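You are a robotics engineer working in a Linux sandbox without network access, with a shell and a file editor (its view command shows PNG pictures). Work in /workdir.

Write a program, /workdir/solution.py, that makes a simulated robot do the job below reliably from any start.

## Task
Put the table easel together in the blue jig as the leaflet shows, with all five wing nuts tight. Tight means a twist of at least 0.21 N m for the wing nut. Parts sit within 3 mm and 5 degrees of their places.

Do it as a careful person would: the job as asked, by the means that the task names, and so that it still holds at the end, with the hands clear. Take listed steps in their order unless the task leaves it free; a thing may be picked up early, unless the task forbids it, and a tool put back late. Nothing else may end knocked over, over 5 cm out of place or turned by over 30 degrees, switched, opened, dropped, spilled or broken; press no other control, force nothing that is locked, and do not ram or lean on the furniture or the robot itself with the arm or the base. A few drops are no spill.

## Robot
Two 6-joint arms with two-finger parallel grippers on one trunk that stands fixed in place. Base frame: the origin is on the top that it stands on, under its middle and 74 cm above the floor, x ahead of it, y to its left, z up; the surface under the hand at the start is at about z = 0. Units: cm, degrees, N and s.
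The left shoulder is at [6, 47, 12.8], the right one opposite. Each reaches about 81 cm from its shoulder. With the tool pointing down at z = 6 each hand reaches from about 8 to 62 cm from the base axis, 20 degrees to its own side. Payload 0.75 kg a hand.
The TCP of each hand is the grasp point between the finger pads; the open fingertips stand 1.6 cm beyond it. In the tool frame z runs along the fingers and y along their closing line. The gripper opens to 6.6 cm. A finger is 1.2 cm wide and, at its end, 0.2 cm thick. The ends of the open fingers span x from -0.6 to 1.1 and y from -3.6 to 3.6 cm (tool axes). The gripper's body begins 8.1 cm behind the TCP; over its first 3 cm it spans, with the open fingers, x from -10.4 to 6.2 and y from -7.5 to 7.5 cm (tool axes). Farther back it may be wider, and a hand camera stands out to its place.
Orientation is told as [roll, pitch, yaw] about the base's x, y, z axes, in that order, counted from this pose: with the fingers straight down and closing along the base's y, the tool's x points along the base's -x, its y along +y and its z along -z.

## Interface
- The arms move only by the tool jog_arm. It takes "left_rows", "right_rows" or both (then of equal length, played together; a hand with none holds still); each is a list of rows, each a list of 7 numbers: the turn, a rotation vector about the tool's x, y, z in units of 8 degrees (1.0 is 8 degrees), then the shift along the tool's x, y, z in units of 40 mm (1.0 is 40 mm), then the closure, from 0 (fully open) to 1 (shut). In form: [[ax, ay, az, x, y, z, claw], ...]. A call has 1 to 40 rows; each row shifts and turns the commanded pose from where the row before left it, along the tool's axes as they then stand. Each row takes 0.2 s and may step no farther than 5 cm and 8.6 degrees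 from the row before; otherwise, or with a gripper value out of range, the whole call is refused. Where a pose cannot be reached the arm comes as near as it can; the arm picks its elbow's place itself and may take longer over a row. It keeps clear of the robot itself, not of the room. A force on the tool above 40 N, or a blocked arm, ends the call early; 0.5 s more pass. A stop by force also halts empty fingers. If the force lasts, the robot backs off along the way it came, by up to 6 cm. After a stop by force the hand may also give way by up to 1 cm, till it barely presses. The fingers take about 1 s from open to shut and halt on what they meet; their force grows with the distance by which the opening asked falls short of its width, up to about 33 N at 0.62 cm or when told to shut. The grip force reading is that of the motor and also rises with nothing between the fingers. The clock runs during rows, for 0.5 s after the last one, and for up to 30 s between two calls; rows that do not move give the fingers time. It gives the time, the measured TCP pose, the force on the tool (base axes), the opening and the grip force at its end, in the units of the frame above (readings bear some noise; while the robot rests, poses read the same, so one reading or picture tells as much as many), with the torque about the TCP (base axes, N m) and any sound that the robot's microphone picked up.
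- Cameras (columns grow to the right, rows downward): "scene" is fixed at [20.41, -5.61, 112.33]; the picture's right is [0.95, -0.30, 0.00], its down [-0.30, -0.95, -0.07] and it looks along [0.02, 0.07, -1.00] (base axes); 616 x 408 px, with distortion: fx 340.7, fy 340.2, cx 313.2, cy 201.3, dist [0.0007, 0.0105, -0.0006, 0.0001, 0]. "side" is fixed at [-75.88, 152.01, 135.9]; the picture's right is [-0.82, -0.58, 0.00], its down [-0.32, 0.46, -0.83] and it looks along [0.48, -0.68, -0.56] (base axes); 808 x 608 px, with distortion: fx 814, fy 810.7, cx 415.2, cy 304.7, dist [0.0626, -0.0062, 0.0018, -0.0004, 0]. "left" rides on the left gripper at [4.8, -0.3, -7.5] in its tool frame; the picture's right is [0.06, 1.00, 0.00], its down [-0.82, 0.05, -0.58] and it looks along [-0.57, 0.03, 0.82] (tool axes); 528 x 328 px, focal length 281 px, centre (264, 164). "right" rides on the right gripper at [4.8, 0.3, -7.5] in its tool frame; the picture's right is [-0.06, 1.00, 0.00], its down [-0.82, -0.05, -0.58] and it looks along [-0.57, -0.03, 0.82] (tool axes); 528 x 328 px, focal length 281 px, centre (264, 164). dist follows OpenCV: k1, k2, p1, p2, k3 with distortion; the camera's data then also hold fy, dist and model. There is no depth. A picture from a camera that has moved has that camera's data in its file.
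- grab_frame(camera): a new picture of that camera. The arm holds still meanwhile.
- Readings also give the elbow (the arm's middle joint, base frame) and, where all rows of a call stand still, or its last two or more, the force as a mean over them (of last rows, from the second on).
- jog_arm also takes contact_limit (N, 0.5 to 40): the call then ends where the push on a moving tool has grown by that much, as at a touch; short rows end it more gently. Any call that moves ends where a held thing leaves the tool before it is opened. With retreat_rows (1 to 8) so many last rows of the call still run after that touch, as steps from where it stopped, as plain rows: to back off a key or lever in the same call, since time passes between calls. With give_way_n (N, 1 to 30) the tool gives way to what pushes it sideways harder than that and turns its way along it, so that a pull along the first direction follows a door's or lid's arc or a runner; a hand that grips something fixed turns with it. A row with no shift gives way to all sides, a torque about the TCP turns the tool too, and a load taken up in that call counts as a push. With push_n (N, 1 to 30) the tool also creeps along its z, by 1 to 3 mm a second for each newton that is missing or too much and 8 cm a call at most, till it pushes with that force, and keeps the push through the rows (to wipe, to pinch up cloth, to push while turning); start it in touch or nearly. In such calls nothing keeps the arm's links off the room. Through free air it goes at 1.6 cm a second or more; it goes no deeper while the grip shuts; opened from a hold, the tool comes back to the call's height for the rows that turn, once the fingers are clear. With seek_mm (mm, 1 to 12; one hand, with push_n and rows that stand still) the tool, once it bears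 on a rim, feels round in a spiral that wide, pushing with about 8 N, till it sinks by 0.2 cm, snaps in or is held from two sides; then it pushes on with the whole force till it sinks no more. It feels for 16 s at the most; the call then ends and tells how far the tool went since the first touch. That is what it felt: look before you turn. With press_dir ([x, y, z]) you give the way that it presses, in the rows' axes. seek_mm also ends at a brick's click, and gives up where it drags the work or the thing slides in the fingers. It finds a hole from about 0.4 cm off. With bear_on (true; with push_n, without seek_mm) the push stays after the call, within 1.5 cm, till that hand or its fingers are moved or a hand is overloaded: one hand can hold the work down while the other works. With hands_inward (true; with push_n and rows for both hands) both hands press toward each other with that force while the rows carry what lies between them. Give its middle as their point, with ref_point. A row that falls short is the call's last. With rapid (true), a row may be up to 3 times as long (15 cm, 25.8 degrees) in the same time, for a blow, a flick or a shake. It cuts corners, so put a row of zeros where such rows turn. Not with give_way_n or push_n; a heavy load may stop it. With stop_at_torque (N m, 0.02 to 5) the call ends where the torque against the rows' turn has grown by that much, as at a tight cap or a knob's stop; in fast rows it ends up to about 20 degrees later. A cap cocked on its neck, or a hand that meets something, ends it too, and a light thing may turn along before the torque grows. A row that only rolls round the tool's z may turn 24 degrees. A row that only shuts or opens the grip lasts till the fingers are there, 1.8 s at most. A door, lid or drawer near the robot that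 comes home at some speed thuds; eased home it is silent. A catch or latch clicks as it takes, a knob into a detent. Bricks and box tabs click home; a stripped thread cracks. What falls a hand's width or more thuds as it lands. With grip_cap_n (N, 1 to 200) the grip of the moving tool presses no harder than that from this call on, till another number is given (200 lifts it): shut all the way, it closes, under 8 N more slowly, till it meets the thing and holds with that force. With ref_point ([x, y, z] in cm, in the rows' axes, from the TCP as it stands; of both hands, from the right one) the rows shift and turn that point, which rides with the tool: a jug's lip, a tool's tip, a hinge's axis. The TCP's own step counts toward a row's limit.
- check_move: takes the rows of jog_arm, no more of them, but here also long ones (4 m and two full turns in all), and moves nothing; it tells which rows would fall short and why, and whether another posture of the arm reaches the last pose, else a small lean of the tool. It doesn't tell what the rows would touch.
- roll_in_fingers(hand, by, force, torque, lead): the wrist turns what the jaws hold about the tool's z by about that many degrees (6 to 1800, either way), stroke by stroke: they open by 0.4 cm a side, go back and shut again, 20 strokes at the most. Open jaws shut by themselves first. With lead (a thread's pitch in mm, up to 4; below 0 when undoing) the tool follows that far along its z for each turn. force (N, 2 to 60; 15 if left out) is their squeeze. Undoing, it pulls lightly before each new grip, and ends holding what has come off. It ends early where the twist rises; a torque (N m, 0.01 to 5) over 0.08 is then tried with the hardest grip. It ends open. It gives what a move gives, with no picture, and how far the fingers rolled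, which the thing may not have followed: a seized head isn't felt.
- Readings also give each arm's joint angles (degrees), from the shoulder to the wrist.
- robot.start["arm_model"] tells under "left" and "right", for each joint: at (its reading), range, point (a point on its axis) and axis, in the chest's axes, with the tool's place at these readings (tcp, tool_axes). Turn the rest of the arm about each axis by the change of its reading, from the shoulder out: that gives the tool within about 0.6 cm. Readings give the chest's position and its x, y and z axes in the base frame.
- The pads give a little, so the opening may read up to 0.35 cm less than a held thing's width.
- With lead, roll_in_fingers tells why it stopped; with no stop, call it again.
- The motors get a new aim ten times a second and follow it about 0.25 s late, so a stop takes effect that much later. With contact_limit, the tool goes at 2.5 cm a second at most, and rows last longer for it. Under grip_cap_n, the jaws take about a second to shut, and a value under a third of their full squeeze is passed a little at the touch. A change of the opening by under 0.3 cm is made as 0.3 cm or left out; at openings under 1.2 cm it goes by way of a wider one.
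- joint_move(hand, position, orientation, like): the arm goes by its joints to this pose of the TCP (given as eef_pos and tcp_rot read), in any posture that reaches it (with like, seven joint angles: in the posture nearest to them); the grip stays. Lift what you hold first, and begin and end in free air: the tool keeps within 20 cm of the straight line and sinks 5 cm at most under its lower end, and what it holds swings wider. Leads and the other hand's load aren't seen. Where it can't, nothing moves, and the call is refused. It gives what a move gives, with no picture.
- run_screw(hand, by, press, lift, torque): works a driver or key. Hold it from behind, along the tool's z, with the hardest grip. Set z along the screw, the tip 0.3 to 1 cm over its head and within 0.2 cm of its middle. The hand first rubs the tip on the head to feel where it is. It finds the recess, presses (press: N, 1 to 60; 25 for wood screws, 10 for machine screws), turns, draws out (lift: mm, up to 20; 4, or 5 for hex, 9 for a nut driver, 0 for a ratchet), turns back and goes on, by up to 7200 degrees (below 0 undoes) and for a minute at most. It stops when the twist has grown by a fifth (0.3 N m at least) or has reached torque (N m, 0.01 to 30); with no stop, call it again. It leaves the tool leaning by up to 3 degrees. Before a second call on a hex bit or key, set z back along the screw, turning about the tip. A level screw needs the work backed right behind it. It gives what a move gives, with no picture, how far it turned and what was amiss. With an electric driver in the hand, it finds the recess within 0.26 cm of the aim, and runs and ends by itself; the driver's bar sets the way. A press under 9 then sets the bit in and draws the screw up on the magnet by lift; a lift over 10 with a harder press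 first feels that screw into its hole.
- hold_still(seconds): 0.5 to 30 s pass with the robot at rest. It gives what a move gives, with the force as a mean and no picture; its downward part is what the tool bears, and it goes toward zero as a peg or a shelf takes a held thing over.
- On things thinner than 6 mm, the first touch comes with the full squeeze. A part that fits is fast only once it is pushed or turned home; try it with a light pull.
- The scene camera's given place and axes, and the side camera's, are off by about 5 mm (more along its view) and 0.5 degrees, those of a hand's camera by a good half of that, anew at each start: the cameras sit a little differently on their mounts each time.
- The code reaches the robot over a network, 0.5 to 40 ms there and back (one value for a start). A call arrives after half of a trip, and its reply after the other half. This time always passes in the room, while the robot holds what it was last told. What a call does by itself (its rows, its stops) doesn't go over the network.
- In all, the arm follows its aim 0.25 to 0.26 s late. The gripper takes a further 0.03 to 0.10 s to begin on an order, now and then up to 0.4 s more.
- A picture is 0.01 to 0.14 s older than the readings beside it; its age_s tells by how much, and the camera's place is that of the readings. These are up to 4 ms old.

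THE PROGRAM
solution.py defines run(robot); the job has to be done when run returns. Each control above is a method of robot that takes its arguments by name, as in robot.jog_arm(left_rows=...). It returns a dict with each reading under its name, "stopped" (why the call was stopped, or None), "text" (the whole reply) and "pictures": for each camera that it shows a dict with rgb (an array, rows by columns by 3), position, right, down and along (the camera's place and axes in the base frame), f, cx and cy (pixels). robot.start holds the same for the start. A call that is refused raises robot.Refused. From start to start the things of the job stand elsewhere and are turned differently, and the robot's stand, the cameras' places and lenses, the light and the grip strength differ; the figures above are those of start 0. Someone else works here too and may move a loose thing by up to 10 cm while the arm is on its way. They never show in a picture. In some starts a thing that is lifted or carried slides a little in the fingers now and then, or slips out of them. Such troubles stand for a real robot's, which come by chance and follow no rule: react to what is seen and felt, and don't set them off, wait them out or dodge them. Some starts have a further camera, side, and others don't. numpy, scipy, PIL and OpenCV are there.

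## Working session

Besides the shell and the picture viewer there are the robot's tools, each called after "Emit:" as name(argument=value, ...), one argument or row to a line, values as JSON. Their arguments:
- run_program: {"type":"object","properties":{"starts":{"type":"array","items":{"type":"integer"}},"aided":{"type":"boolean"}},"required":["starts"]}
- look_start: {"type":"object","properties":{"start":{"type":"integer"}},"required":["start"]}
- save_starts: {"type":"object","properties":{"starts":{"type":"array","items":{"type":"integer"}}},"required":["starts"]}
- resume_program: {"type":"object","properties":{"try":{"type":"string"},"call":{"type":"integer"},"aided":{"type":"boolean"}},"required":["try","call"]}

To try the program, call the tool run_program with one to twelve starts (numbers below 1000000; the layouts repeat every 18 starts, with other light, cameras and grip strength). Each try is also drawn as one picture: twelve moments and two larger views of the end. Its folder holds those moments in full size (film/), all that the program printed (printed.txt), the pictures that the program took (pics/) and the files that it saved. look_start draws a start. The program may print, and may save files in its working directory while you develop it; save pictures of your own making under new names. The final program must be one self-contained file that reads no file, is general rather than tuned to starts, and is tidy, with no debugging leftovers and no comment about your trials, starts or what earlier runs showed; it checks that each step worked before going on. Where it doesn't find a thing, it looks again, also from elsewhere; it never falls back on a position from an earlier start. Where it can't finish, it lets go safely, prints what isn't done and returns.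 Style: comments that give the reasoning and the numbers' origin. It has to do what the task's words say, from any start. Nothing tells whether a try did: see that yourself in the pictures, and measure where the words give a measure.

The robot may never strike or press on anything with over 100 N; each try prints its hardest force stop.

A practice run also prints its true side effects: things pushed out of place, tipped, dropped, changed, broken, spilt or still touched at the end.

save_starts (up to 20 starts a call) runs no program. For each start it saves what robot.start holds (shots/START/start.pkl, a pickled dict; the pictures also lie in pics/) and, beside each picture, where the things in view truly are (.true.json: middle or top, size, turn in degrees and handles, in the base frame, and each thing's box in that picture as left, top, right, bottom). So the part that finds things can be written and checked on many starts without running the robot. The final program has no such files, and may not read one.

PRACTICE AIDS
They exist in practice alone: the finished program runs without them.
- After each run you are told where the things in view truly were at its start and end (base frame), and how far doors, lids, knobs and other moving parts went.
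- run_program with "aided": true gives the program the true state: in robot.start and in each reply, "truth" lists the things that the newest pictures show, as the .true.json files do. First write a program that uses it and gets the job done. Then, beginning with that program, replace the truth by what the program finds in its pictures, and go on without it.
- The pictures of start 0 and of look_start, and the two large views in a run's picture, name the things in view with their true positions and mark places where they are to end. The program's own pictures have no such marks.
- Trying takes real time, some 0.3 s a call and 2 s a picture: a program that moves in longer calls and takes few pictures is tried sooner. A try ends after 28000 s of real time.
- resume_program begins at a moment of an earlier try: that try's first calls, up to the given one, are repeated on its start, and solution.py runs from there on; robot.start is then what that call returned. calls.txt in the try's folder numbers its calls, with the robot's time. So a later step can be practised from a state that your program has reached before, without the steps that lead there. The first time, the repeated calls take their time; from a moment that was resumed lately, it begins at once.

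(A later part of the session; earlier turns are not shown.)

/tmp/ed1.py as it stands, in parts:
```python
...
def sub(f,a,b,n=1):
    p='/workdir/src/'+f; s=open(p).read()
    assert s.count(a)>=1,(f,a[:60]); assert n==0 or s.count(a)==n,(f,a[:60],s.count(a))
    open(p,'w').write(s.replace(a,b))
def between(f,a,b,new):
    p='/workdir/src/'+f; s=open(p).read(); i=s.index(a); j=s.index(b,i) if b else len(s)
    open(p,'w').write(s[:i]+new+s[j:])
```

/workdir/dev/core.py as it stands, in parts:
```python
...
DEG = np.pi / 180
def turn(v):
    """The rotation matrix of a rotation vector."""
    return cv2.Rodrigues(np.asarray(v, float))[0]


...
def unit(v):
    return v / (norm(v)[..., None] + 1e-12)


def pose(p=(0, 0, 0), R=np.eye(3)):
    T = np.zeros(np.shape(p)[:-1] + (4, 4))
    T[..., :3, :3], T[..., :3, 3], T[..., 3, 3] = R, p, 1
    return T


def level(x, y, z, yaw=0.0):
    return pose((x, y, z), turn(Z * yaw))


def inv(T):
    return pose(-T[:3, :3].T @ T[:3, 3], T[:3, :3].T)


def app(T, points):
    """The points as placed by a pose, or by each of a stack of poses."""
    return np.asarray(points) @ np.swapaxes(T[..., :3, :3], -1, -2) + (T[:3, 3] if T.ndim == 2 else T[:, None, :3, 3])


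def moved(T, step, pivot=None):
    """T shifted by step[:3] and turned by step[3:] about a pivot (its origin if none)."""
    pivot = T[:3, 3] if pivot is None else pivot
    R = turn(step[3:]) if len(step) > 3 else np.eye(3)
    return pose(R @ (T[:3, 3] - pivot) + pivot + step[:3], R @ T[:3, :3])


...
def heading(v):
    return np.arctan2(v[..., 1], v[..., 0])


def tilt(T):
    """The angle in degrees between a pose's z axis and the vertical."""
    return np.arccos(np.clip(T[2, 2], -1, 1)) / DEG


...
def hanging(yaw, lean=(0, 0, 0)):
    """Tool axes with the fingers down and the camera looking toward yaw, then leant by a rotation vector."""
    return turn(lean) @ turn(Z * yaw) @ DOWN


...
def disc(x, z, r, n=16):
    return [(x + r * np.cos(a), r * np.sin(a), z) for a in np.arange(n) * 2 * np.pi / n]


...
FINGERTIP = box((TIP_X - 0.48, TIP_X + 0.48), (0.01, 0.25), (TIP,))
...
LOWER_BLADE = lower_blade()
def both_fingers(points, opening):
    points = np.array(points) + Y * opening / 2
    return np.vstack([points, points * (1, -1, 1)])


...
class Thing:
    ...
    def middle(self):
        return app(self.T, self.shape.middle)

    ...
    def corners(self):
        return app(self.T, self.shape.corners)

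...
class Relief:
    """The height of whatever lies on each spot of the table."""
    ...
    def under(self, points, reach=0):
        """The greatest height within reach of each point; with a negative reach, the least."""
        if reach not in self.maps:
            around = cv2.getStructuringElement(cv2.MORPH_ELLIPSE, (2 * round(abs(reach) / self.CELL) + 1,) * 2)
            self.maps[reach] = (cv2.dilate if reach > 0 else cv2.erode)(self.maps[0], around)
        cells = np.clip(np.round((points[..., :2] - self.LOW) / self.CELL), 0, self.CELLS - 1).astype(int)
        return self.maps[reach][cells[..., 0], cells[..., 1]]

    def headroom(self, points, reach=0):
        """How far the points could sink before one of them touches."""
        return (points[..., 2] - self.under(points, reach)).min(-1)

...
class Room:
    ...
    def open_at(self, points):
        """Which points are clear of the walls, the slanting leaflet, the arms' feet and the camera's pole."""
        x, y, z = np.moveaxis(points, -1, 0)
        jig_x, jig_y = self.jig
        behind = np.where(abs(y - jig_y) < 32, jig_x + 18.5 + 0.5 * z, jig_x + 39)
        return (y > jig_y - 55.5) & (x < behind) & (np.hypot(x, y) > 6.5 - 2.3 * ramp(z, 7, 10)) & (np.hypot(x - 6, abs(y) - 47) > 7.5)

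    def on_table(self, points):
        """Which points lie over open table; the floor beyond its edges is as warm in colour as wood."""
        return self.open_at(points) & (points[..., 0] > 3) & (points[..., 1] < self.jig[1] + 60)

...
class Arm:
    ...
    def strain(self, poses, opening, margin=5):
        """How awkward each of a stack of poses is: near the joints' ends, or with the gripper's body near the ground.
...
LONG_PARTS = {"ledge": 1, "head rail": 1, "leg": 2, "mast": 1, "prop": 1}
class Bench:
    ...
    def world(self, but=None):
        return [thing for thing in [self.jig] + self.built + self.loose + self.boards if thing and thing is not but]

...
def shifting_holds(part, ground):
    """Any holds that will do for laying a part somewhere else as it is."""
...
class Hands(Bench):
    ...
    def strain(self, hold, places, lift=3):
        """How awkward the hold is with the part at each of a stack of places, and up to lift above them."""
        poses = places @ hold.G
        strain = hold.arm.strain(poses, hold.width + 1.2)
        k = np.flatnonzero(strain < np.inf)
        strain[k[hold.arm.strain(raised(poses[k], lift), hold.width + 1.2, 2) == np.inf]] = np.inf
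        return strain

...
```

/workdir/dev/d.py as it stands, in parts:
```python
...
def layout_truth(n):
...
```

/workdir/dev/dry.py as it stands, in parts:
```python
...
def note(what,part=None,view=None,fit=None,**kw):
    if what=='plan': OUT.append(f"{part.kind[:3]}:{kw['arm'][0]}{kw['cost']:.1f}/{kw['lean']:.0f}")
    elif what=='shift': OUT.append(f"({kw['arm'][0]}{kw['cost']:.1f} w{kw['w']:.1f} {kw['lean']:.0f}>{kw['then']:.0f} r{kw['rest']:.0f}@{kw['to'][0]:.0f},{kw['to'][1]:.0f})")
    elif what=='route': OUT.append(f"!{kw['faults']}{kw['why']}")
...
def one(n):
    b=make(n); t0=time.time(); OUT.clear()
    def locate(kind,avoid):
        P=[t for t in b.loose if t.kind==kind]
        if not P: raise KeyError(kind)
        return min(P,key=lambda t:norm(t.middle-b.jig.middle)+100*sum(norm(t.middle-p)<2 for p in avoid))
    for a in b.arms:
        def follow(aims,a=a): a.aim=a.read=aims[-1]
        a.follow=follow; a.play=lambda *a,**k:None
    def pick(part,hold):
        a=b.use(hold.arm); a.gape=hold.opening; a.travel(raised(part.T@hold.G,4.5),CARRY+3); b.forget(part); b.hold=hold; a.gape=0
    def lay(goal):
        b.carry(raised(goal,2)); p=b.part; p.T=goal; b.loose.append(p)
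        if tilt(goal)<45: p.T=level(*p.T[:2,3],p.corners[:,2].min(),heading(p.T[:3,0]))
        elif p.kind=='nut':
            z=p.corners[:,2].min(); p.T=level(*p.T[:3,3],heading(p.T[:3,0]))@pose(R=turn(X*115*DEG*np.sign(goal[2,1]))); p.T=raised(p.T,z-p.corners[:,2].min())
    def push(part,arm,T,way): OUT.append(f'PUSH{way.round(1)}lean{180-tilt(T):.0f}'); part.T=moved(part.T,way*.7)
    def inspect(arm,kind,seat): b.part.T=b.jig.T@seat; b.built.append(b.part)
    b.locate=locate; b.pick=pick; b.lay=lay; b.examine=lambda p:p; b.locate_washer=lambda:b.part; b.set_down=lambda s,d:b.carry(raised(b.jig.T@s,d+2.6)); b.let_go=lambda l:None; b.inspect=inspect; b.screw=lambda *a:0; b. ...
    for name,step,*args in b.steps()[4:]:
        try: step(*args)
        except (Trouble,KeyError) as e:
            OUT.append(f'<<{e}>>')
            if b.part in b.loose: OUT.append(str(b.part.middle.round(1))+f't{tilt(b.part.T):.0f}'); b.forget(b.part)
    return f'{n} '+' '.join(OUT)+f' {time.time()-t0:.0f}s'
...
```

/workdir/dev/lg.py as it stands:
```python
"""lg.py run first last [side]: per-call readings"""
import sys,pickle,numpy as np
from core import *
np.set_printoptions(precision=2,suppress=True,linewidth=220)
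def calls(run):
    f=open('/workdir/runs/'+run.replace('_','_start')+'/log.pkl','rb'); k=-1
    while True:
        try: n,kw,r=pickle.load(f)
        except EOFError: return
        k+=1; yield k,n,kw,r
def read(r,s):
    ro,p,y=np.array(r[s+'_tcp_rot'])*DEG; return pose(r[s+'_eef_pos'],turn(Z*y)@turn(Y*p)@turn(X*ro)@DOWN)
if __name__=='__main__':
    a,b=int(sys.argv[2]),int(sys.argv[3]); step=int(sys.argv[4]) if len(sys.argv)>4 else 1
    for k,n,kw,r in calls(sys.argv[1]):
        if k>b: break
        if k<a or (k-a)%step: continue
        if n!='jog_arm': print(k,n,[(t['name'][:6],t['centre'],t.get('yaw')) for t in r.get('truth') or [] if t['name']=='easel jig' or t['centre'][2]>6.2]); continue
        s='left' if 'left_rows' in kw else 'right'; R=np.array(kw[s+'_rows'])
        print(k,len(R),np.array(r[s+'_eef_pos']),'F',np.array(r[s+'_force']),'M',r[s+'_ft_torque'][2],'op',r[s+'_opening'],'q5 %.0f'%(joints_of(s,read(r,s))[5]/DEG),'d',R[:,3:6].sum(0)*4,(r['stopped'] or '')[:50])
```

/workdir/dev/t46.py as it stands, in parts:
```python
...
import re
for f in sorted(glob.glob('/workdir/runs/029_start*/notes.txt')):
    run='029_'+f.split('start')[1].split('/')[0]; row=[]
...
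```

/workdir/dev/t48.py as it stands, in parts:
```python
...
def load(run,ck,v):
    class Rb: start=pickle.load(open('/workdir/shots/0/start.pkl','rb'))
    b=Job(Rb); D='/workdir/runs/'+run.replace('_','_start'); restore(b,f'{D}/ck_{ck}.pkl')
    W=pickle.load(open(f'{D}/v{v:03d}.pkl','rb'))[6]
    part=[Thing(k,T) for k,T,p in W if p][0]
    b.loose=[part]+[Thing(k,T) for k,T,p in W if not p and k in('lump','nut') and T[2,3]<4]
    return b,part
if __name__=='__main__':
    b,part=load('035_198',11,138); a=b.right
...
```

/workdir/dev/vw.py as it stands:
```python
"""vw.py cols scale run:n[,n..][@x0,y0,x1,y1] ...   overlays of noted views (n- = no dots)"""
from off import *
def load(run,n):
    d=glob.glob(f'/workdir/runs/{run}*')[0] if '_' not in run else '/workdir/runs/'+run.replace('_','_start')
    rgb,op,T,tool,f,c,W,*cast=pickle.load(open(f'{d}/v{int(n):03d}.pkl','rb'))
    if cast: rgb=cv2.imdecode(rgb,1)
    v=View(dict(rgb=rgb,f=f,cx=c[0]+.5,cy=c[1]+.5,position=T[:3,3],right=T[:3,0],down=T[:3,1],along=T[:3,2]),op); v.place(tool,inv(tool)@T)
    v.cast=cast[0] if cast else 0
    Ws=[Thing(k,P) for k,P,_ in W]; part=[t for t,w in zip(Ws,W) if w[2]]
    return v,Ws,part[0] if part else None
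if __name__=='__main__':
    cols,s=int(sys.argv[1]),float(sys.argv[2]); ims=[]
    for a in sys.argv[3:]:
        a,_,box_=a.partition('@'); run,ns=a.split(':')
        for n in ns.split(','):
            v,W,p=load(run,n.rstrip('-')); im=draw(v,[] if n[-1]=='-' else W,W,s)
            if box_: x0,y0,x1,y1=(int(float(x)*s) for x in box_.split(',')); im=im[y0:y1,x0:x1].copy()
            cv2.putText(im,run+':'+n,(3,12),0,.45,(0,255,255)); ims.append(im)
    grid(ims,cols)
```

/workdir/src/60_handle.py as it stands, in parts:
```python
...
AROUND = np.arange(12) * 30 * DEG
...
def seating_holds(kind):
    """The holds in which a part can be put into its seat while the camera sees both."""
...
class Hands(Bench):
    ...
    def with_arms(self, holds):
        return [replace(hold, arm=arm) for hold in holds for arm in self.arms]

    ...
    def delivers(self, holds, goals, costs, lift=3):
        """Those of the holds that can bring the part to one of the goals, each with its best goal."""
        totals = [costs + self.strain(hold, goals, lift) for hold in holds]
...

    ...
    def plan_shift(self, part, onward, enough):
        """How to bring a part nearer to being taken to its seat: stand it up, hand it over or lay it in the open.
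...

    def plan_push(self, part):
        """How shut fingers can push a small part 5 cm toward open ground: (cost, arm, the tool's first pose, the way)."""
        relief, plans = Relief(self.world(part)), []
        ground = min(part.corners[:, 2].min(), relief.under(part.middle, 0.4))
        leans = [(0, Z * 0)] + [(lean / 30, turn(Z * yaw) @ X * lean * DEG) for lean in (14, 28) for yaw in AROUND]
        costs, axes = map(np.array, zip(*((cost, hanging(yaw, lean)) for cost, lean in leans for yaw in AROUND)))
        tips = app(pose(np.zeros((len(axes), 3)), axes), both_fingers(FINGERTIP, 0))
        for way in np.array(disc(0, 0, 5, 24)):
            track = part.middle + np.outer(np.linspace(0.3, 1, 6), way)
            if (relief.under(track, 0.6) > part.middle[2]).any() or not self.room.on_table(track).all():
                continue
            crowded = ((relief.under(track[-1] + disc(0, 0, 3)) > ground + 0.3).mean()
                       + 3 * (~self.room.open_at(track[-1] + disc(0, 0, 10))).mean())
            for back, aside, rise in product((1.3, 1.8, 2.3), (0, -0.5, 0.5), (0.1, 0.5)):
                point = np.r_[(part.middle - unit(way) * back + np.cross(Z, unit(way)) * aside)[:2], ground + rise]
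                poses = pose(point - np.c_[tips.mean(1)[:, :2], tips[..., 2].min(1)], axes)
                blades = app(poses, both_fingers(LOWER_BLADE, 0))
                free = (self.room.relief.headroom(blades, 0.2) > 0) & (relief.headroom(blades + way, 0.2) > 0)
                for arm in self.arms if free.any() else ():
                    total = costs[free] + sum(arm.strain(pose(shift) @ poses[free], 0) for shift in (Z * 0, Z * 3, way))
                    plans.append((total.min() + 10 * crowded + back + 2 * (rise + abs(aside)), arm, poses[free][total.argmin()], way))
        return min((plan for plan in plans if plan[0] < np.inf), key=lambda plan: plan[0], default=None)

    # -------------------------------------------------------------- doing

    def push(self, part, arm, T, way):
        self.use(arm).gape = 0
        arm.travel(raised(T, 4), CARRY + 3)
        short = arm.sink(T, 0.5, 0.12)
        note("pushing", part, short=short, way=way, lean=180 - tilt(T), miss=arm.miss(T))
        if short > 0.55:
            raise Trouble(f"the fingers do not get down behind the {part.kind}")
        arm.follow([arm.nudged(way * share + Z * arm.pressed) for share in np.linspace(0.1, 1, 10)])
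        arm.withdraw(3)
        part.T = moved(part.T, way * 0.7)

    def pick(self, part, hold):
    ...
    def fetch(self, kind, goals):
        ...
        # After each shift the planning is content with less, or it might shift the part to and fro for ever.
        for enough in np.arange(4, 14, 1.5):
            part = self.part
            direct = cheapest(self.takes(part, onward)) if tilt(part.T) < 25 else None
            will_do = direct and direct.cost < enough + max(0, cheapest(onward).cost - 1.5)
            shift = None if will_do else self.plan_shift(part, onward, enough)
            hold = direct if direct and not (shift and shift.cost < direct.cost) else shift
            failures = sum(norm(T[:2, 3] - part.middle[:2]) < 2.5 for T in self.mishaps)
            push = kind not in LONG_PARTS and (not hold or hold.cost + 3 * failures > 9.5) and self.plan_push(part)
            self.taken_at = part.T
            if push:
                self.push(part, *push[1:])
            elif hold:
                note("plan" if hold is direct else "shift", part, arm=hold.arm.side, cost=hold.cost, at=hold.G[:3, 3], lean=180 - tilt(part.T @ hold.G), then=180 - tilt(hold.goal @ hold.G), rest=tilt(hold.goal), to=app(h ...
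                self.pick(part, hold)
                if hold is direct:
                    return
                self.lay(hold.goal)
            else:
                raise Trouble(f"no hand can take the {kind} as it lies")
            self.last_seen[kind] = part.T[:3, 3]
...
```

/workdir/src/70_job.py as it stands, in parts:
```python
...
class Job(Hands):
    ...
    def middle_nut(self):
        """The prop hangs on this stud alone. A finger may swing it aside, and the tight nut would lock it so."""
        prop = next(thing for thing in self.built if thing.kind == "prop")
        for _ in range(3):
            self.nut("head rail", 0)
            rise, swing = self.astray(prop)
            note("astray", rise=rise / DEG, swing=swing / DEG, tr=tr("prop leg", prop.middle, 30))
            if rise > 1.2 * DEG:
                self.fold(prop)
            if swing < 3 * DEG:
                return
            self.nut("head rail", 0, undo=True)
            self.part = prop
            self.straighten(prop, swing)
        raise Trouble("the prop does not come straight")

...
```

```bash
cd /workdir; cat src/50_look.py
```

```text
# ------------------------------------------------------------------ keeping track of things

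LONG_PARTS = {"ledge": 1, "head rail": 1, "leg": 2, "mast": 1, "prop": 1}


class Bench:
    """Both arms, and what is known of the things around them."""

    def __init__(self, robot):
        self.jig, self.built, self.loose, self.boards = None, [], [], []
        self.room = Room(self.world)
        self.right, self.left = self.arms = [Arm(robot, side, self.room) for side in ("right", "left")]
        self.busy = set(self.arms)
        self.last_seen = {}

    def world(self, but=None):
        return [thing for thing in [self.jig] + self.built + self.loose + self.boards if thing and thing is not but]

    def forget(self, thing):
        self.loose = [other for other in self.loose if other is not thing]

    def use(self, arm):
        """Send the other arm out of the way, to a place over its own side of the table."""
        for other in self.busy - {arm}:
            s = np.sign(SHOULDER[other.side][1])
            other.travel(pose((30, s * 36, 24), hanging(-s * 20 * DEG)), 20)
        self.busy = {arm} - {None}
        return arm

    def onlooker(self, point):
        """The arm on a point's side of the table, ready to look; near the middle, the one that is at work."""
        arm = max(self.arms, key=lambda arm: point[1] * np.sign(SHOULDER[arm.side][1]) + 12 * (arm in self.busy))
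        self.use(arm).gape = OPEN
        return arm

    # -------------------------------------------------------------- the jig

    def calibrate(self, arm):
        """Look at the jig from six sides, to find the errors of this arm's joints and camera. The right arm comes first."""
        self.use(arm).grip(OPEN)
        known, s = arm is self.left, np.sign(SHOULDER[arm.side][1])
        arm.offsets, arm.shift = np.zeros(6), np.zeros(3)
        middle = np.array([30, -4, PLATE])
        views = [arm.glance(middle, 36, arm.bearing(middle) + next(arm.whims), row=130)]
        arm.calibrate_mount(views)
        seen = find_jig(views[0])
        fit = Fit([(views[0], seen)], [], (2, 2, 2, 4, 4, 4), (20, 16, 12, 10, 8, 6, 4, 3, 2, 2))
        if fit.score < 0.4:
            raise Trouble(f"the {arm.side} camera does not find the jig")
        sightings = [arm.sighting(views[0], seen, fit)]
        if not known:
            self.jig = Thing("jig", seen.T)
        arm.calibrate_joints(sightings, self.jig, known)
        for x, y, distance, swing, pitch, roll in ((7, 5, 21, -55, 0, 0), (6, -2, 24, 10, -20, 0), (-7, -4, 23, -25, 0, 20),
                                                   (-7, 6, 20, 60, 0, 0), (0, 6, 24, 140, 15, -15)):
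            if not known:
                self.room.jig = self.jig.T[:2, 3]
            point = app(self.jig.T, (x, s * y, 2))
            views.append(arm.glance(point, distance, arm.bearing(point) - s * swing * DEG, pitch, roll))
            seen = Thing("jig", self.jig.T)
            fit = Fit([(views[-1], seen)], [], (1, 1, 1, 2, 2, 2), (14, 10, 8, 6, 4, 3, 2, 2))
            if fit.score > 0.5:
                sightings.append(arm.sighting(views[-1], seen, fit))
                arm.calibrate_joints(sightings, self.jig, known)
        arm.calibrate_mount(views)
        misfit = arm.calibrate_joints(sightings, self.jig, known)
        note("calibrated", n=len(sightings), misfit=misfit, jig=self.jig.T[:2, 3])
        # The misfit is in standard deviations.
        if len(sightings) < 4 or misfit > 2.5:
            raise Trouble(f"the {arm.side} camera's views of the jig do not agree")

    def sight_jig(self, view, others=(), anywhere=False):
        """The rigid step that takes the jig, with all that is built in it, to where this view shows it; None if it does not.

        The step is mostly this posture's share of the calibration error. One too
        large for that means that the jig has slid, and its place is updated."""
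        group, rated = [self.jig] + self.built, []
        near, far = ((0.15, 0.15, 0.1, 0.1, 0.1, 0.3), (8, 6, 4, 3, 2, 2)), ((1, 1, 0.1, 0.1, 0.1, 3), (24, 20, 14, 10, 6, 4, 3, 2))
        # A wider search finds false matches more easily, so it has to fit clearly better.
        for handicap, (doubt, radii) in ((0, near), (0.1, far), (0.25, far))[:2 + anywhere]:
            start = find_jig(view).T @ inv(self.jig.T) if handicap > 0.1 else np.eye(4)
            seen = [Thing(thing.kind, start @ thing.T) for thing in group]
            fit = Fit([(view, thing) for thing in seen], seen + self.loose + self.boards + list(others), doubt, radii)
            rated.append((fit.score * min(1, fit.count / (20 + 300 * handicap)) - handicap, fit.count, seen[0].T))
            if rated[-1][0] > 0.55:
                break
        rating, count, T = max(rated, key=lambda entry: entry[0])
        if rating < 0.55 and not anywhere: note("jig", None, view, r=np.array([r[0] for r in rated]), n=count, moved=gap(T, self.jig.T))
        if rating < 0.3:
            return None
        flat = level(*T[:2, 3], 0, heading(T[:3, 0]))
        if count > 100 and rating > 0.4 and norm(app(flat, self.jig.shape.corners) - self.jig.corners).max() > 0.5:
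            slide = flat @ inv(self.jig.T)
            note("JIG SLID", None, view, r=rating, n=count, by=gap(flat, self.jig.T))
            for thing in group:
                thing.T = slide @ thing.T
        return T @ inv(self.jig.T)

    def align(self, views, others=(), anywhere=False):
        """Correct the views' poses by the jig where they show it."""
        placed = []
        for view in views:
            step = self.sight_jig(view, others, anywhere)
            placed += [] if step is None else [(view, inv(step @ self.jig.T) @ view.T)]
        for view, T in placed:
            view.T = self.jig.T @ T

    # -------------------------------------------------------------- from afar

    def overview(self, arm, points, yaws):
        """Far pictures of these points, and the plan of the table round them."""
        self.use(arm).gape = OPEN
        views = [arm.glance((*point, 2), 38, yaw, 12, row=60) for point, yaw in zip(points, yaws)]
        if arm.cast is None:
            # Most of what an overview shows is grey board and grey-green table.
            arm.cast = np.median([np.median(view.tones[view.open, 1]) for view in views])
            for view in views:
                view.cast = arm.cast
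        return views, Plan(np.min(points, 0) - 23, np.max(points, 0) + 23, 0.25, self.room)

    def side_view(self, arm):
        s = np.sign(SHOULDER[arm.side][1])
        points = [self.room.jig + (1 + 6 * (-1) ** k, s * (24.5 + 7 * k)) for k in range(4)]
        return self.overview(arm, points, [-s * 90 * DEG] * 4)

    def round_view(self, point):
        arm = self.onlooker(point)
        views, plan = self.overview(arm, [point[:2]] * 3, arm.bearing(point) + np.array([-60, 0, 60]) * DEG + next(arm.whims))
        if norm(point - self.jig.middle) < 22:
            self.align(views, anywhere=True)
        return views, plan

    def survey(self, arm, board, kinds):
        """Find a board and the parts that lie on an arm's side."""
        views, plan = self.side_view(arm)
        if all(thing.kind != board for thing in self.boards):
            self.boards += filter(None, [find_board(board, plan, views, self.world())])
        self.review(views, plan, kinds)

    def lacking(self, kinds):
        return [kind for kind in kinds if sum(thing.kind == kind for thing in self.built + self.loose) < LONG_PARTS[kind]]

    def review(self, views, plan, kinds=LONG_PARTS):
        """Bring the map up to date: drop what is no longer where it was, and take in what is new."""
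        for part in [thing for thing in self.loose if plan.covers(thing.middle) and thing.kind != "washer"]:
            seen = Thing(part.kind, part.T)
            rating = rate_long(seen, views, self.world(part)) if part.kind in LONG_PARTS else 0
            if part.kind in LONG_PARTS: note("still?", part, rating=rating, moved=norm(seen.corners - part.corners).max())
            if rating < 0.4 or norm(seen.corners - part.corners).max() > 1.2:
                self.forget(part)
        tried = []
        while self.lacking(kinds) and len(tried) < 8:
            places = [(share, place) for share, place in find_oblongs(self.lacking(kinds), plan, views, self.world())
                      if share > 0.3 and all(norm(place[:2, 3] - other[:2, 3]) > 1.5 for other in tried)]
            if not places:
                break
            tried.append(places[0][1])
            note("oblong", None, views[len(tried) % len(views)], share=float(places[0][0]), p=tried[-1][:3, 3], yaw=heading(tried[-1][:3, 0]) / DEG)
            self.identify(tried[-1], self.lacking(kinds))
        self.add_lumps(plan, views)

    def add_lumps(self, plan, views):
        """Warm patches that are neither a known thing nor a rim of one count as lumps."""
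        known = [thing for thing in self.built + self.loose if thing.kind in ("nut", "lump")]
        lumps = [lump for lump in find_lumps(plan, views, self.world())
                 if all(norm(lump.middle[:2] - other.middle[:2]) > 2.1 for other in known)]
        if lumps: note("lumps", at=" ".join("%.0f,%.0f,%.0f" % tuple(lump.T[:3, 3]) for lump in lumps))
        self.loose += lumps

    # -------------------------------------------------------------- from near

    def close_views(self, point, distance, yaw, spread, pitch, row):
        """Two pictures of a point, from either side of yaw; none if the camera cannot get there."""
        arm = self.onlooker(point)
        yaw = arm.bearing(point) if yaw is None else min(
            yaw + np.arange(-2, 3) * np.pi, key=lambda either: abs(either - arm.bearing(point)))
        try:
            views = [arm.glance(point, distance, yaw + s * spread * DEG, pitch, row=row, floor=10) for s in (-1, 1)]
        except Unreachable:
            return []
        for board in self.boards:
            seen = Thing(board.kind, board.T)
            fit = Fit([(view, seen) for view in views], self.world(board), (0.4, 0.4, 0.01, 0.02, 0.02, 1), (10, 8, 6, 4, 3, 2))
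            if fit.count > 30 and fit.score > 0.4:
                board.T = seen.T
        return views

    def identify(self, place, kinds):
        """Find out which long part lies on an oblong and which way round, with its length across the pictures."""
        views = self.close_views(place[:3, 3], 24, heading(place[:3, 1]), 25, 5, 90)
        rated = []
        for slack in (1, 10):
            rated += [(rate_long(part, views, self.world(), slack) - slack / 100, part)
                      for kind in kinds for part in long_guesses(kind, place, self.room.relief) if views]
            rating, part = max(rated, key=lambda entry: entry[0], default=(0, None))
            if rating > 0.7:
                break
        if rating > 0.55:
            self.loose.append(part)
        if views: note("is", part, views[0], p=part.middle, tilt=tilt(part.T), all=" ".join("%s%.2f" % (t.kind[:3], r) for r, t in sorted(rated, key=lambda e: -e[0])[:4]), second=dump(views[1]))

    def examine(self, thing):
        """The wing nut that lies at or near a thing's place, which it replaces in the map; or None."""
        self.forget(thing)
        views = self.close_views(thing.middle, 17, None, 50, -8, 130)
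        if not views:
            return None
        plan = Plan(thing.middle[:2] - 7, thing.middle[:2] + 7, 0.25, self.room)
        self.loose = [other for other in self.loose if other.kind != "lump" or norm(other.middle - thing.middle) > 5]
        nut = find_nut(thing.middle, views, self.world())
        self.loose += filter(None, [nut])
        self.add_lumps(plan, views)
        dump(views[1])
        return nut

    def locate_washer(self):
        """Look on its stand or where it last was, then ever farther from there."""
        for washer in [thing for thing in self.loose if thing.kind == "washer"]:
            self.forget(washer)
        board = next((thing for thing in self.boards if thing.kind == "rail board"), self.jig)
        first = self.last_seen.get("washer", app(board.T, STAND))
        grid = first * (1, 1, 0) + np.array(box(np.arange(-4, 5) * 11, np.arange(-7, 8) * 11, (0,)))
        for point in sorted(grid[self.room.on_table(grid)], key=lambda point: norm(point - first))[:30]:
            point[2] = self.room.relief.under(point, 0.6)
            views = self.close_views(point, 20, None, 40, 0, 100)
            found = [find_washer(view, point, 7, self.world()) for view in views]
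            if found: note("washer?", found[0][1], views[0], scores=np.array([f[0] for f in found]), a=found[0][1].middle, b=found[1][1].middle, second=dump(views[1]))
            if found and min(score for score, _ in found) > 0.5 and norm(found[0][1].middle - found[1][1].middle) < 0.8:
                washer = Thing("washer", level(*(found[0][1].T + found[1][1].T)[:3, 3] / 2, heading(board.T[:3, 0])))
                self.loose.append(washer)
                off = (washer.middle - app(board.T, STAND)) * (1, 1, 0)
                if norm(off) < 1.5 and "washer" not in self.last_seen:
                    # Untouched, it marks its stand's place better than the board's far edges do.
                    board.T, washer.T[2, 3] = moved(board.T, off), STAND[2]
                return washer
        raise Trouble("the washer is nowhere to be seen")

    def locate(self, kind, avoid):
        """A loose part of this kind, the nearest to the jig first but last those at places to avoid."""
        if kind == "washer":
            return self.locate_washer()

        def remoteness(thing):
            # A lump on the jig is most often a rim of what is built there.
            doubtful = thing.kind == "lump" and thing.T[2, 3] > PLATE - 0.1
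            return norm(thing.middle - self.jig.middle) + 150 * doubtful + 100 * sum(norm((thing.middle - place)[:2]) < 2.5 for place in avoid)

        front = app(self.jig.T, (-14, 0, 0))
        for search in (None, lambda: self.side_view(self.right), lambda: self.round_view(self.jig.middle),
                       lambda: self.round_view(front), lambda: self.side_view(self.left)):
            if search:
                self.review(*search())
            for _ in range(5):
                parts = [thing for thing in self.loose if thing.kind == kind or (thing.kind, kind) == ("lump", "nut")]
                part = min(parts, key=remoteness, default=None)
                if part is None or (search is None and part.kind == "lump" and part.T[2, 3] > PLATE - 0.1):
                    break
                part = self.examine(part) if kind == "nut" else part
                if part:
                    return part
        raise Trouble(f"no {kind} is to be seen")

    def refit(self, view, part):
        """Correct a loose part's place by a picture from just above it. Gives whether it is there."""
        world, before = self.world(part), part.middle
        if part.kind == "washer":
            score, seen = find_washer(view, part.T[:3, 3], 0.6, world)
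            part.T = moved(part.T, (seen.middle - before) * (1, 1, 0))
            note("hover", part, view, score=score, moved=part.middle - before)
            return score > 0.4
        if part.kind == "nut":
            # Its wings are so thin that their edges are told apart only once the silhouette is in place.
            window = Window(view, before, world)
            area, shift = window.match(part.shape, part.T[:3, :3])
            part.T = moved(part.T, view.point(view.pixel(before + shift @ window.axes), before[2]) - before)
            fit = Fit([(view, part)], world, (0.1, 0.1, 0.01, 0.1, 0.1, 4), (5, 4, 3, 2, 2))
            note("hover", part, view, fit, area=area, moved=part.middle - before)
            return area > 1 and fit.score > 0.3
        fit = Fit([(view, part)], world, (0.5, 0.5, 0.08, 0.4, 0.4, 2), (20, 14, 10, 6, 4, 3, 2, 2))
        note("hover", part, view, fit, marks=fit.marks, moved=part.middle - before)
        return fit.score > 0.45
```

```bash
cd /workdir/dev; cat > t49.py <<'E'
exec(open('/workdir/dev/t48.py').read().split("if __name__")[0])
b,part=load('035_198',11,138); a=b.right
relief=Relief(b.world(part))
H=shifting_holds(part,0)
for h in sorted(H,key=lambda h:h.cost):
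    T=part.T@h.G; s=b.strain(replace(h,arm=a),part.T[None])[0]
    if s<np.inf:
        need=[r for r in (0,-.2,-.4,-.6,-.8) if relief.headroom(app(T,both_fingers(LOWER_BLADE,h.width+.8)),r)>-.12]
        tip=relief.headroom(app(T,both_fingers(FINGERTIP,h.width+.8)))
        if need and tip>-.12 and h.cost<10.5: print(f'{h.cost:.1f} s{s:.1f} w{h.width:.1f} lean{180-tilt(T):.0f} yaw{heading(-T[:3,0])/DEG:.0f} erode{need[0]} tip{app(T,FINGERTIP)[:,2].min():.1f}')
for n in range(18):
    T=layout_truth(n)
    bd=[t for t in T if t['name']=='rail board']
    print(n,[(t['centre'],t['yaw'],t['tilt'],round(np.hypot(t['centre'][0]-6,t['centre'][1]+47),1)) for t in T if t['name']=='wing nut' and np.hypot(t['centre'][0]-6,t['centre'][1]+47)<19],[(t['centre'][:2],t['yaw']) for t in bd])
E
python t49.py 2>&1 | cut -c1-250 | head -70
```

```text
<string>:58: DeprecationWarning: Pickle, copy, and deepcopy support will be removed from itertools in Python 3.14.
2.5 s1.0 w3.2 lean30 yaw179 erode-0.8 tip0.0
3.1 s0.1 w3.2 lean30 yaw-1 erode-0.6 tip0.3
3.1 s1.0 w3.2 lean30 yaw179 erode-0.4 tip0.3
7.0 s0.0 w3.2 lean12 yaw10 erode-0.6 tip-0.0
8.2 s0.0 w3.1 lean12 yaw20 erode-0.8 tip-0.0
8.2 s0.6 w3.1 lean32 yaw20 erode-0.8 tip0.0
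9.4 s0.0 w3.0 lean22 yaw30 erode-0.8 tip0.0
9.4 s0.6 w3.0 lean32 yaw30 erode-0.8 tip-0.0
0 [([17.5, -38.3, 0.5], -100.0, 115, np.float64(14.4))] [([33.0, -34.1], -90.0)]
1 [([16.4, -35.5, 0.5], 141.0, 115, np.float64(15.5))] [([33.0, -34.1], -90.0)]
2 [] [([38.0, -39.1], -90.0)]
3 [] [([38.5, -37.8], -91.0)]
4 [] [([38.0, -34.1], -90.0)]
5 [([13.4, -36.3, 0.5], -159.0, 115, np.float64(13.0)), ([24.0, -43.9, 1.6], -118.0, 115, np.float64(18.3))] [([32.1, -34.2], -94.0)]
6 [([20.5, -36.9, 1.6], -55.0, 122, np.float64(17.7))] [([33.9, -34.3], -89.0)]
7 [] [([39.3, -38.7], -92.0)]
8 [([18.5, -34.9, 0.9], 50.0, 75, np.float64(17.4)), ([24.5, -45.3, 1.6], 23.0, 118, np.float64(18.6))] [([33.2, -33.8], -85.0)]
9 [([16.2, -35.8, 1.6], 94.0, 115, np.float64(15.1)), ([24.0, -42.2, 1.6], -119.0, 115, np.float64(18.6))] [([28.0, -39.1], -90.0)]
10 [([12.8, -34.5, 0.9], 74.0, 0, np.float64(14.2)), ([24.4, -48.7, 1.6], 167.0, 115, np.float64(18.5))] [([28.0, -39.1], -90.0)]
11 [([17.5, -35.7, 0.9], 86.0, 0, np.float64(16.1))] [([33.2, -31.4], -89.0)]
12 [([13.7, -33.5, 0.5], 89.0, 115, np.float64(15.5))] [([33.1, -35.0], -82.0)]
13 [] [([37.4, -35.3], -90.0)]
14 [([10.1, -31.9, 0.5], -41.0, 115, np.float64(15.6)), ([18.5, -46.9, 1.6], 44.0, 115, np.float64(12.5)), ([24.1, -48.3, 1.6], -128.0, 115, np.float64(18.1))] [([28.0, -39.1], -90.0)]
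15 [] [([38.0, -31.9], -88.0)]
16 [([18.5, -40.6, 0.5], 55.0, 115, np.float64(14.0))] [([38.2, -39.3], -89.0)]
17 [([18.1, -32.8, 0.5], 175.0, 115, np.float64(18.7))] [([37.1, -32.2], -90.0)]
```

```bash
cd /workdir/dev; python vw.py 2 1.5 035_198:138,139 2>&1 | tail -2; grep -n "rail board\|easel jig" ../runs/035_start198/*.txt | head -5 | cut -c1-300; ls ../runs/035_start198 | grep -v "^v\|^ck"
```

```text
../runs/035_start198/notes.txt:2:[22|35s] board rail board 0.63/505 share=0.8602851629257202 p=33.50,-34.06,0.91 yaw=-0.19
calls.txt
film
film.png
log.pkl
notes.txt
pics
printed.txt
solution.py
```

View /workdir/v/a.png

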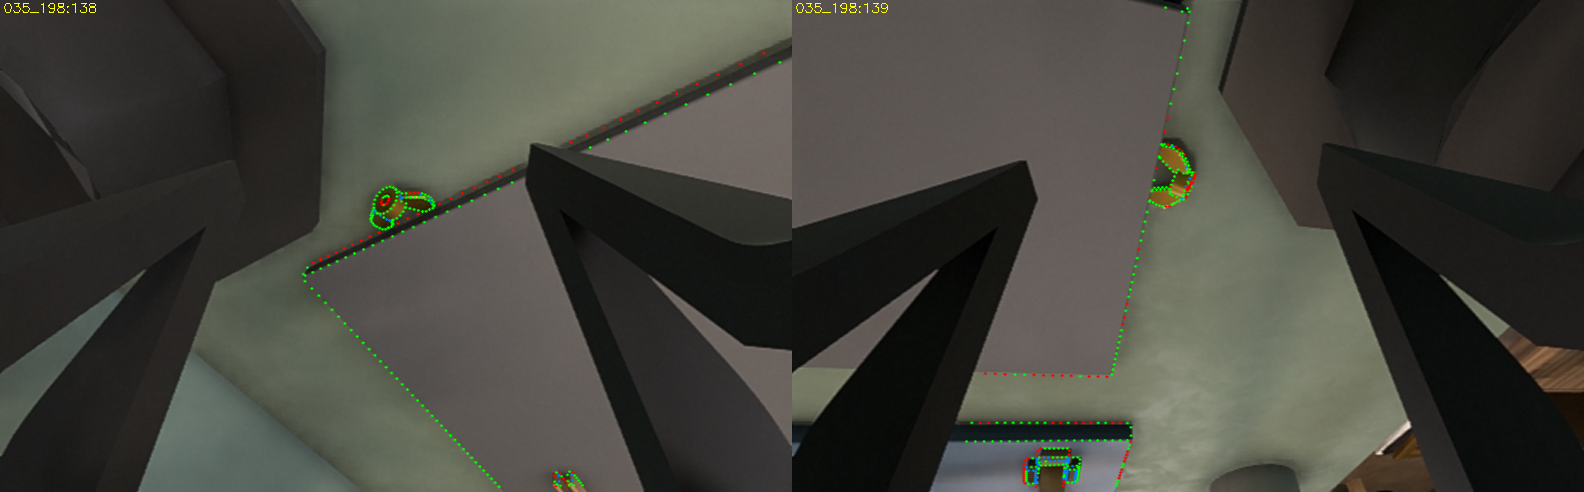

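```bash
cd /workdir/dev; cat lg7.py; cat > t50.py <<'E'
import pickle,sys,numpy as np
L=pickle.load(open('/workdir/runs/%s/log.pkl'%sys.argv[1].replace('_','_start'),'rb')) if 0 else None
E
sed -n 1,40p logw.py; cat lg6.py; ls ../runs | grep -E "start(0|18|36|180|198)$"
```

```text
"""lg7.py run kind: truth at each 'lowered'"""
from lg import *
import re
NM={'ledge':'picture ledge','head rail':'head rail','leg':'easel leg','mast':'easel mast','prop':'hinged prop','nut':'wing nut','washer':'thick washer'}
for run,kind in zip(sys.argv[1::2],sys.argv[2::2]):
    ev={int(re.match(r'\[(\d+)',l)[1]):l for l in open('/workdir/runs/'+run.replace('_','_start')+'/notes.txt') if f'lowered {kind} ' in l}
    print('==',run,kind)
    for k,n,kw,r in calls(run):
        if k in ev:
            s='left' if 'left_rows' in kw else 'right'; p=np.array(r[s+'_eef_pos'])
            T=sorted([t for t in r['truth'] if t['name']==NM[kind]],key=lambda t:norm(np.array(t['centre'])-p))[:1]
            J=[t for t in r['truth'] if t['name']=='easel jig']
            print(k,s[0],[(t['centre'],t['yaw'],t['tilt']) for t in T],[(t['centre'][:2],t['yaw']) for t in J],re.search(r'short.*? force',ev[k])[0][:-6])
class Logged:
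    """Development only: records every call and reply."""
    calls = 0; clock = 0
    def __init__(s, robot):
        s._r = robot; s.start = robot.start; s.Refused = robot.Refused
        s._f = open('log.pkl', 'wb'); s._put('start', {}, robot.start)
    def _put(s, name, kw, r):
        r = dict(r)
        if 'pictures' in r: r['pictures'] = {c: {k: v for k, v in p.items() if k != 'rgb'} for c, p in r['pictures'].items()}
        pickle.dump((name, kw, r), s._f); s._f.flush()
    def note(s, name, **kw): s._put('note', {'name': name}, kw)
    def __getattr__(s, name):
        fn = getattr(s._r, name)
        def call(**kw):
            r = fn(**kw); Logged.calls += 1; Logged.clock = r.get('clock', Logged.clock); Logged.last = r; s._put(name, kw, r); return r
        return call
"""lg6.py run name first last: truth history"""
from lg import *
last=None
for k,n,kw,r in calls(sys.argv[1]):
    if not int(sys.argv[3])<=k<=int(sys.argv[4]): continue
    t=[(t['centre'],t.get('yaw'),t.get('tilt'),{a:b for a,b in t.items() if a not in('name','centre','yaw','tilt','size','box','handles','top','seen_in')} if k<0 else '') for t in r.get('truth') or [] if t['name'] in sys.argv[2].split(',')]
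    if t and t!=last: print(k,t); last=t
010_start18
022_start0
026_start0
027_start0
029_start180
034_start0
034_start18
035_start198
```

```bash
cd /workdir/dev; cat > t50.py <<'E'
from lg import *
import glob
for d in sorted(glob.glob('/workdir/runs/03[45]_start*')+glob.glob('/workdir/runs/029_start*')):
    run=d.split('/')[-1].replace('_start','_'); last={}; out=[]
    try:
      for k,n,kw,r in calls(run):
        for t in r.get('truth') or []:
            if 'board' in t['name']:
                c=np.array(t['centre'][:2]+[t['yaw']/4])
                if t['name'] in last and np.abs(c-last[t['name']]).max()>.25: out.append(f"{k}:{t['name'][:3]}{(c-last[t['name']]).round(1)}"); last[t['name']]=c
                last.setdefault(t['name'],c)
    except Exception as e: out.append(str(e)[:30])
    if out: print(run,' '.join(out)[:200])
E
python t50.py; grep -h "shift nut\|pushing" ../runs/029_start180/notes.txt | cut -c1-200
```

```text
029_180 856:rai[-0.4 -0.1  0. ] 857:rai[-0.4 -0.1 -0.2] 1279:rai[-0.1  0.3 -0.2] 1462:rai[0.3 0.1 0. ]
029_193 1562:rai[  7.5 -13.9   1.2]
029_195 1366:leg[-0.3  0.8  0.5]
035_198 888:rai[-0.7 -0.1 -0.2]
035_200 1104:rai[-0.4  0.  -0.2] 1105:rai[-0.4  0.1 -0.2]
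035_204 1084:rai[-0.3  0.   0. ]
[669|895s] shift nut arm=right cost=2.42 at=-0.00,1.37,1.47 lean=30.00 then=53.05 rest=32.00 to=38.00,-28.00,2.18 w=3.20 open=5.00
[836|1180s] shift nut arm=right cost=0.82 at=0.24,-0.85,0.21 lean=0.00 then=0.00 rest=124.68 to=40.00,-32.00,1.94 w=3.15 open=4.95
[872|1233s] shift nut arm=right cost=2.29 at=-0.00,1.37,1.47 lean=30.00 then=52.99 rest=32.00 to=38.00,-32.00,2.18 w=3.20 open=5.00
[999|1460s] shift nut arm=right cost=9.62 at=0.08,2.25,0.43 lean=12.00 then=12.00 rest=115.01 to=30.00,-30.00,1.61 w=3.11 open=4.91
[1036|1516s] shift nut arm=right cost=9.63 at=0.64,2.05,1.27 lean=22.00 then=22.00 rest=98.27 to=30.00,-30.00,1.71 w=3.05 open=4.85
[1073|1573s] shift nut arm=right cost=9.63 at=0.15,2.25,0.43 lean=12.00 then=12.00 rest=115.01 to=30.00,-30.00,1.60 w=2.99 open=4.79
[1112|1634s] shift nut arm=right cost=9.63 at=0.34,2.21,0.73 lean=32.00 then=32.00 rest=115.00 to=30.00,-30.00,1.60 w=2.98 open=4.78
[1151|1692s] shift nut arm=right cost=10.63 at=0.19,2.26,0.58 lean=22.00 then=22.00 rest=115.01 to=30.00,-30.00,1.60 w=3.08 open=4.88
[1187|1747s] shift nut arm=right cost=10.83 at=0.25,2.39,1.11 lean=32.00 then=32.00 rest=115.01 to=30.00,-30.00,1.59 w=3.12 open=4.92
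[1222|1798s] shift nut arm=right cost=10.63 at=0.16,2.25,0.43 lean=12.00 then=12.00 rest=115.00 to=30.00,-30.00,1.59 w=2.98 open=4.78
[1254|1841s] shift nut arm=right cost=11.64 at=0.13,2.25,0.43 lean=12.00 then=12.00 rest=115.00 to=30.00,-30.00,1.59 w=3.03 open=4.83
[1291|1895s] shift nut arm=right cost=11.64 at=0.23,2.22,0.75 lean=32.00 then=32.00 rest=114.96 to=30.00,-30.00,1.59 w=3.10 open=4.90
[1330|1950s] shift nut arm=right cost=10.64 at=0.10,2.25,0.43 lean=12.00 then=12.00 rest=115.01 to=30.00,-30.00,1.58 w=3.09 open=4.89
[1367|2005s] shift nut arm=right cost=12.85 at=0.39,2.15,1.63 lean=12.00 then=12.00 rest=94.39 to=30.00,-30.00,1.71 w=3.11 open=4.91
[1403|2059s] shift nut arm=right cost=13.05 at=0.33,2.58,1.28 lean=22.00 then=22.00 rest=114.99 to=30.00,-30.00,1.58 w=3.12 open=4.92
[1438|2112s] shift nut arm=right cost=13.05 at=0.83,2.47,1.30 lean=32.00 then=32.00 rest=114.98 to=30.00,-30.00,1.59 w=2.97 open=4.77
[1473|2165s] shift nut arm=right cost=13.25 at=0.22,2.70,1.62 lean=12.00 then=12.00 rest=112.56 to=30.00,-30.00,1.60 w=3.19 open=4.99
[1502|2206s] shift nut arm=right cost=13.25 at=0.16,2.75,1.50 lean=12.00 then=12.00 rest=115.00 to=30.00,-30.00,1.58 w=3.19 open=4.99
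[1538|2260s] shift nut arm=right cost=13.25 at=0.21,2.73,1.85 lean=32.00 then=32.00 rest=114.99 to=30.00,-30.00,1.58 w=3.19 open=4.99
[1574|2315s] shift nut arm=right cost=13.25 at=1.11,2.59,1.16 lean=12.00 then=12.00 rest=114.98 to=30.00,-30.00,1.58 w=2.76 open=4.56
```

```bash
cd /workdir; cat /tmp/ed1.py | head -20; cat > /tmp/p3.py <<'E'
exec(open('/tmp/ed1.py').read())
between('60_handle.py','    def plan_push(self, part):','    # -------------------------------------------------------------- doing','''    def best_push(self, thing, strokes):
        """How shut fingers best make one of the strokes (cost, start, way) at a thing: the arguments for push(), or None."""
        relief, best = Relief(self.world(thing)), (np.inf, None)
        leans = [(0, Z * 0)] + [(lean / 30, turn(Z * yaw) @ X * lean * DEG) for lean in (14, 28) for yaw in AROUND]
        costs, axes = map(np.array, zip(*((cost, hanging(yaw, lean)) for cost, lean in leans for yaw in AROUND)))
        tips = app(pose(np.zeros((len(axes), 3)), axes), both_fingers(FINGERTIP, 0))
        for cost, start, way in strokes:
            poses = pose(start - np.c_[tips.mean(1)[:, :2], tips[..., 2].min(1)], axes)
            blades = app(poses, both_fingers(LOWER_BLADE, 0))
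            free = (self.room.relief.headroom(blades, 0.2) > 0) & (relief.headroom(blades + way, 0.2) > 0)
            for arm in self.arms if free.any() else ():
                total = cost + costs[free] + sum(arm.strain(pose(shift) @ poses[free], 0) for shift in (Z * 0, Z * 3, way))
                if total.min() < best[0]:
                    best = total.min(), (thing, arm, poses[free][total.argmin()], way)
        return best[1]

    def plan_room(self, part):
        """How to push a board back by 1.6 cm from a small part that lies at its edge; near the edge's middle, lest it turn."""
        for board in self.boards:
            own, half = app(inv(board.T), part.middle), board.shape.corners.max(0)
            axis = np.argmax((abs(own) - half)[:2])
            out = np.eye(3)[axis] * np.sign(own[axis])
            if 0 < abs(own[axis]) - half[axis] < 2.2:
                return self.best_push(board, [(abs(aside) / 2, app(board.T, out * (half[axis] + 1.4) + np.cross(Z, out) * aside + 0.3 * Z),
                                               board.T[:3, :3] @ out * -2.3) for aside in range(-5, 6)])
        return None

    def plan_push(self, part):
        """How to push a small part toward open ground."""
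        relief, strokes = Relief(self.world(part)), []
        ground = min(part.corners[:, 2].min(), relief.under(part.middle, 0.4))
        for way in np.array(disc(0, 0, 5, 24)):
            track = part.middle + np.outer(np.linspace(0.3, 1, 6), way)
            if (relief.under(track, 0.6) < part.middle[2]).all() and self.room.on_table(track).all():
                crowded = ((relief.under(track[-1] + disc(0, 0, 3)) > ground + 0.3).mean()
                           + 3 * (~self.room.open_at(track[-1] + disc(0, 0, 10))).mean())
                strokes += [(10 * crowded + back + 2 * (rise + abs(aside)),
                             np.r_[(part.middle - unit(way) * back + np.cross(Z, unit(way)) * aside)[:2], ground + rise], way)
                            for back, aside, rise in product((1.3, 1.8, 2.3), (0, -0.5, 0.5), (0.1, 0.5))]
        return self.best_push(part, strokes)

''')
sub('60_handle.py','''    def push(self, part, arm, T, way):
''','''    def push(self, thing, arm, T, way):
''')
sub('60_handle.py','''note("pushing", part,''','''note("pushing", thing,''')
sub('60_handle.py','''behind the {part.kind}")''','''behind the {thing.kind}")''')
sub('60_handle.py','''        part.T = moved(part.T, way * 0.7)
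''','''        thing.T = moved(thing.T, way * 0.7)      # the first part of the way is through the air
''')
sub('60_handle.py','''            push = kind not in LONG_PARTS and (not hold or hold.cost + 3 * failures > 9.5) and self.plan_push(part)
            self.taken_at = part.T
            if push:
                self.push(part, *push[1:])
''','''            # From 7 on, a hold is of the last resort.
            risk = 0 if kind in LONG_PARTS else hold.cost + 3 * failures if hold else np.inf
            push = (risk > 7 and self.plan_room(part)) or (risk > 9.5 and self.plan_push(part))
            self.taken_at = part.T
            if push:
                self.push(*push)
''')
sub('70_job.py','if rise > 1.2 * DEG:','if rise > 0.7 * DEG:')
E
python /tmp/p3.py; python dev/build.py core; cd dev
sed -i "s/b.swing=lambda p:0/b.astray=lambda p:(0,0)/; s/OUT.append(f'PUSH{way/OUT.append(f'PUSH{part.kind[:3]}{way/" dry.py
cat > t49.py <<'E'
exec(open('/workdir/dev/t48.py').read().split("if __name__")[0])
b,part=load('035_198',11,138); a=b.right
t=time.time(); p=b.plan_room(part); print(p[0].kind,p[2][:3,3],180-tilt(p[2]),p[3],time.time()-t)
p[0].T=moved(p[0].T,p[3]*.7)
onward=b.delivers(b.with_arms(seating_holds('nut')),np.array([level(22,7,7,y) for y in AROUND]),0,2.5)
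t=time.time(); h=b.plan_shift(part,onward,4); print(h.cost,h.width,180-tilt(part.T@h.G),time.time()-t)
E
python t49.py 2>&1 | tail -3; python dry.py 2>&1 | cut -c1-700
```

```text
import re
def sub(f,a,b,n=1):
    p='/workdir/src/'+f; s=open(p).read()
    assert s.count(a)>=1,(f,a[:60]); assert n==0 or s.count(a)==n,(f,a[:60],s.count(a))
    open(p,'w').write(s.replace(a,b))
def between(f,a,b,new):
    p='/workdir/src/'+f; s=open(p).read(); i=s.index(a); j=s.index(b,i) if b else len(s)
    open(p,'w').write(s[:i]+new+s[j:])
<string>:58: DeprecationWarning: Pickle, copy, and deepcopy support will be removed from itertools in Python 3.14.
rail board [ 17.76 -33.8    1.94] 0.0 [ 2.3  -0.02 -0.  ] 0.19971799850463867
1.669297229580065 3.199801009810199 14.999999999999943 1.0684430599212646
multiprocessing.pool.RemoteTraceback: 
"""
Traceback (most recent call last):
  File "/workdir/dev/dry.py", line 40, in one
    try: step(*args)
         ~~~~^^^^^^^
  File "<string>", line 2150, in middle_nut
  File "<string>", line 70, in tr
AttributeError: type object 'Logged' has no attribute 'last'
"""

The above exception was the direct cause of the following exception:

Traceback (most recent call last):
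  File "/workdir/dev/dry.py", line 47, in <module>
    for s in Pool(2).imap(one,[int(x) for x in sys.argv[1:]] or range(18)): print(s,flush=True)
             ~~~~~~~~~~~~^^^^^^^^^^^^^^^^^^^^^^^^^^^^^^^^^^^^^^^^^^^^^^^^^
AttributeError: type object 'Logged' has no attribute 'last'
```

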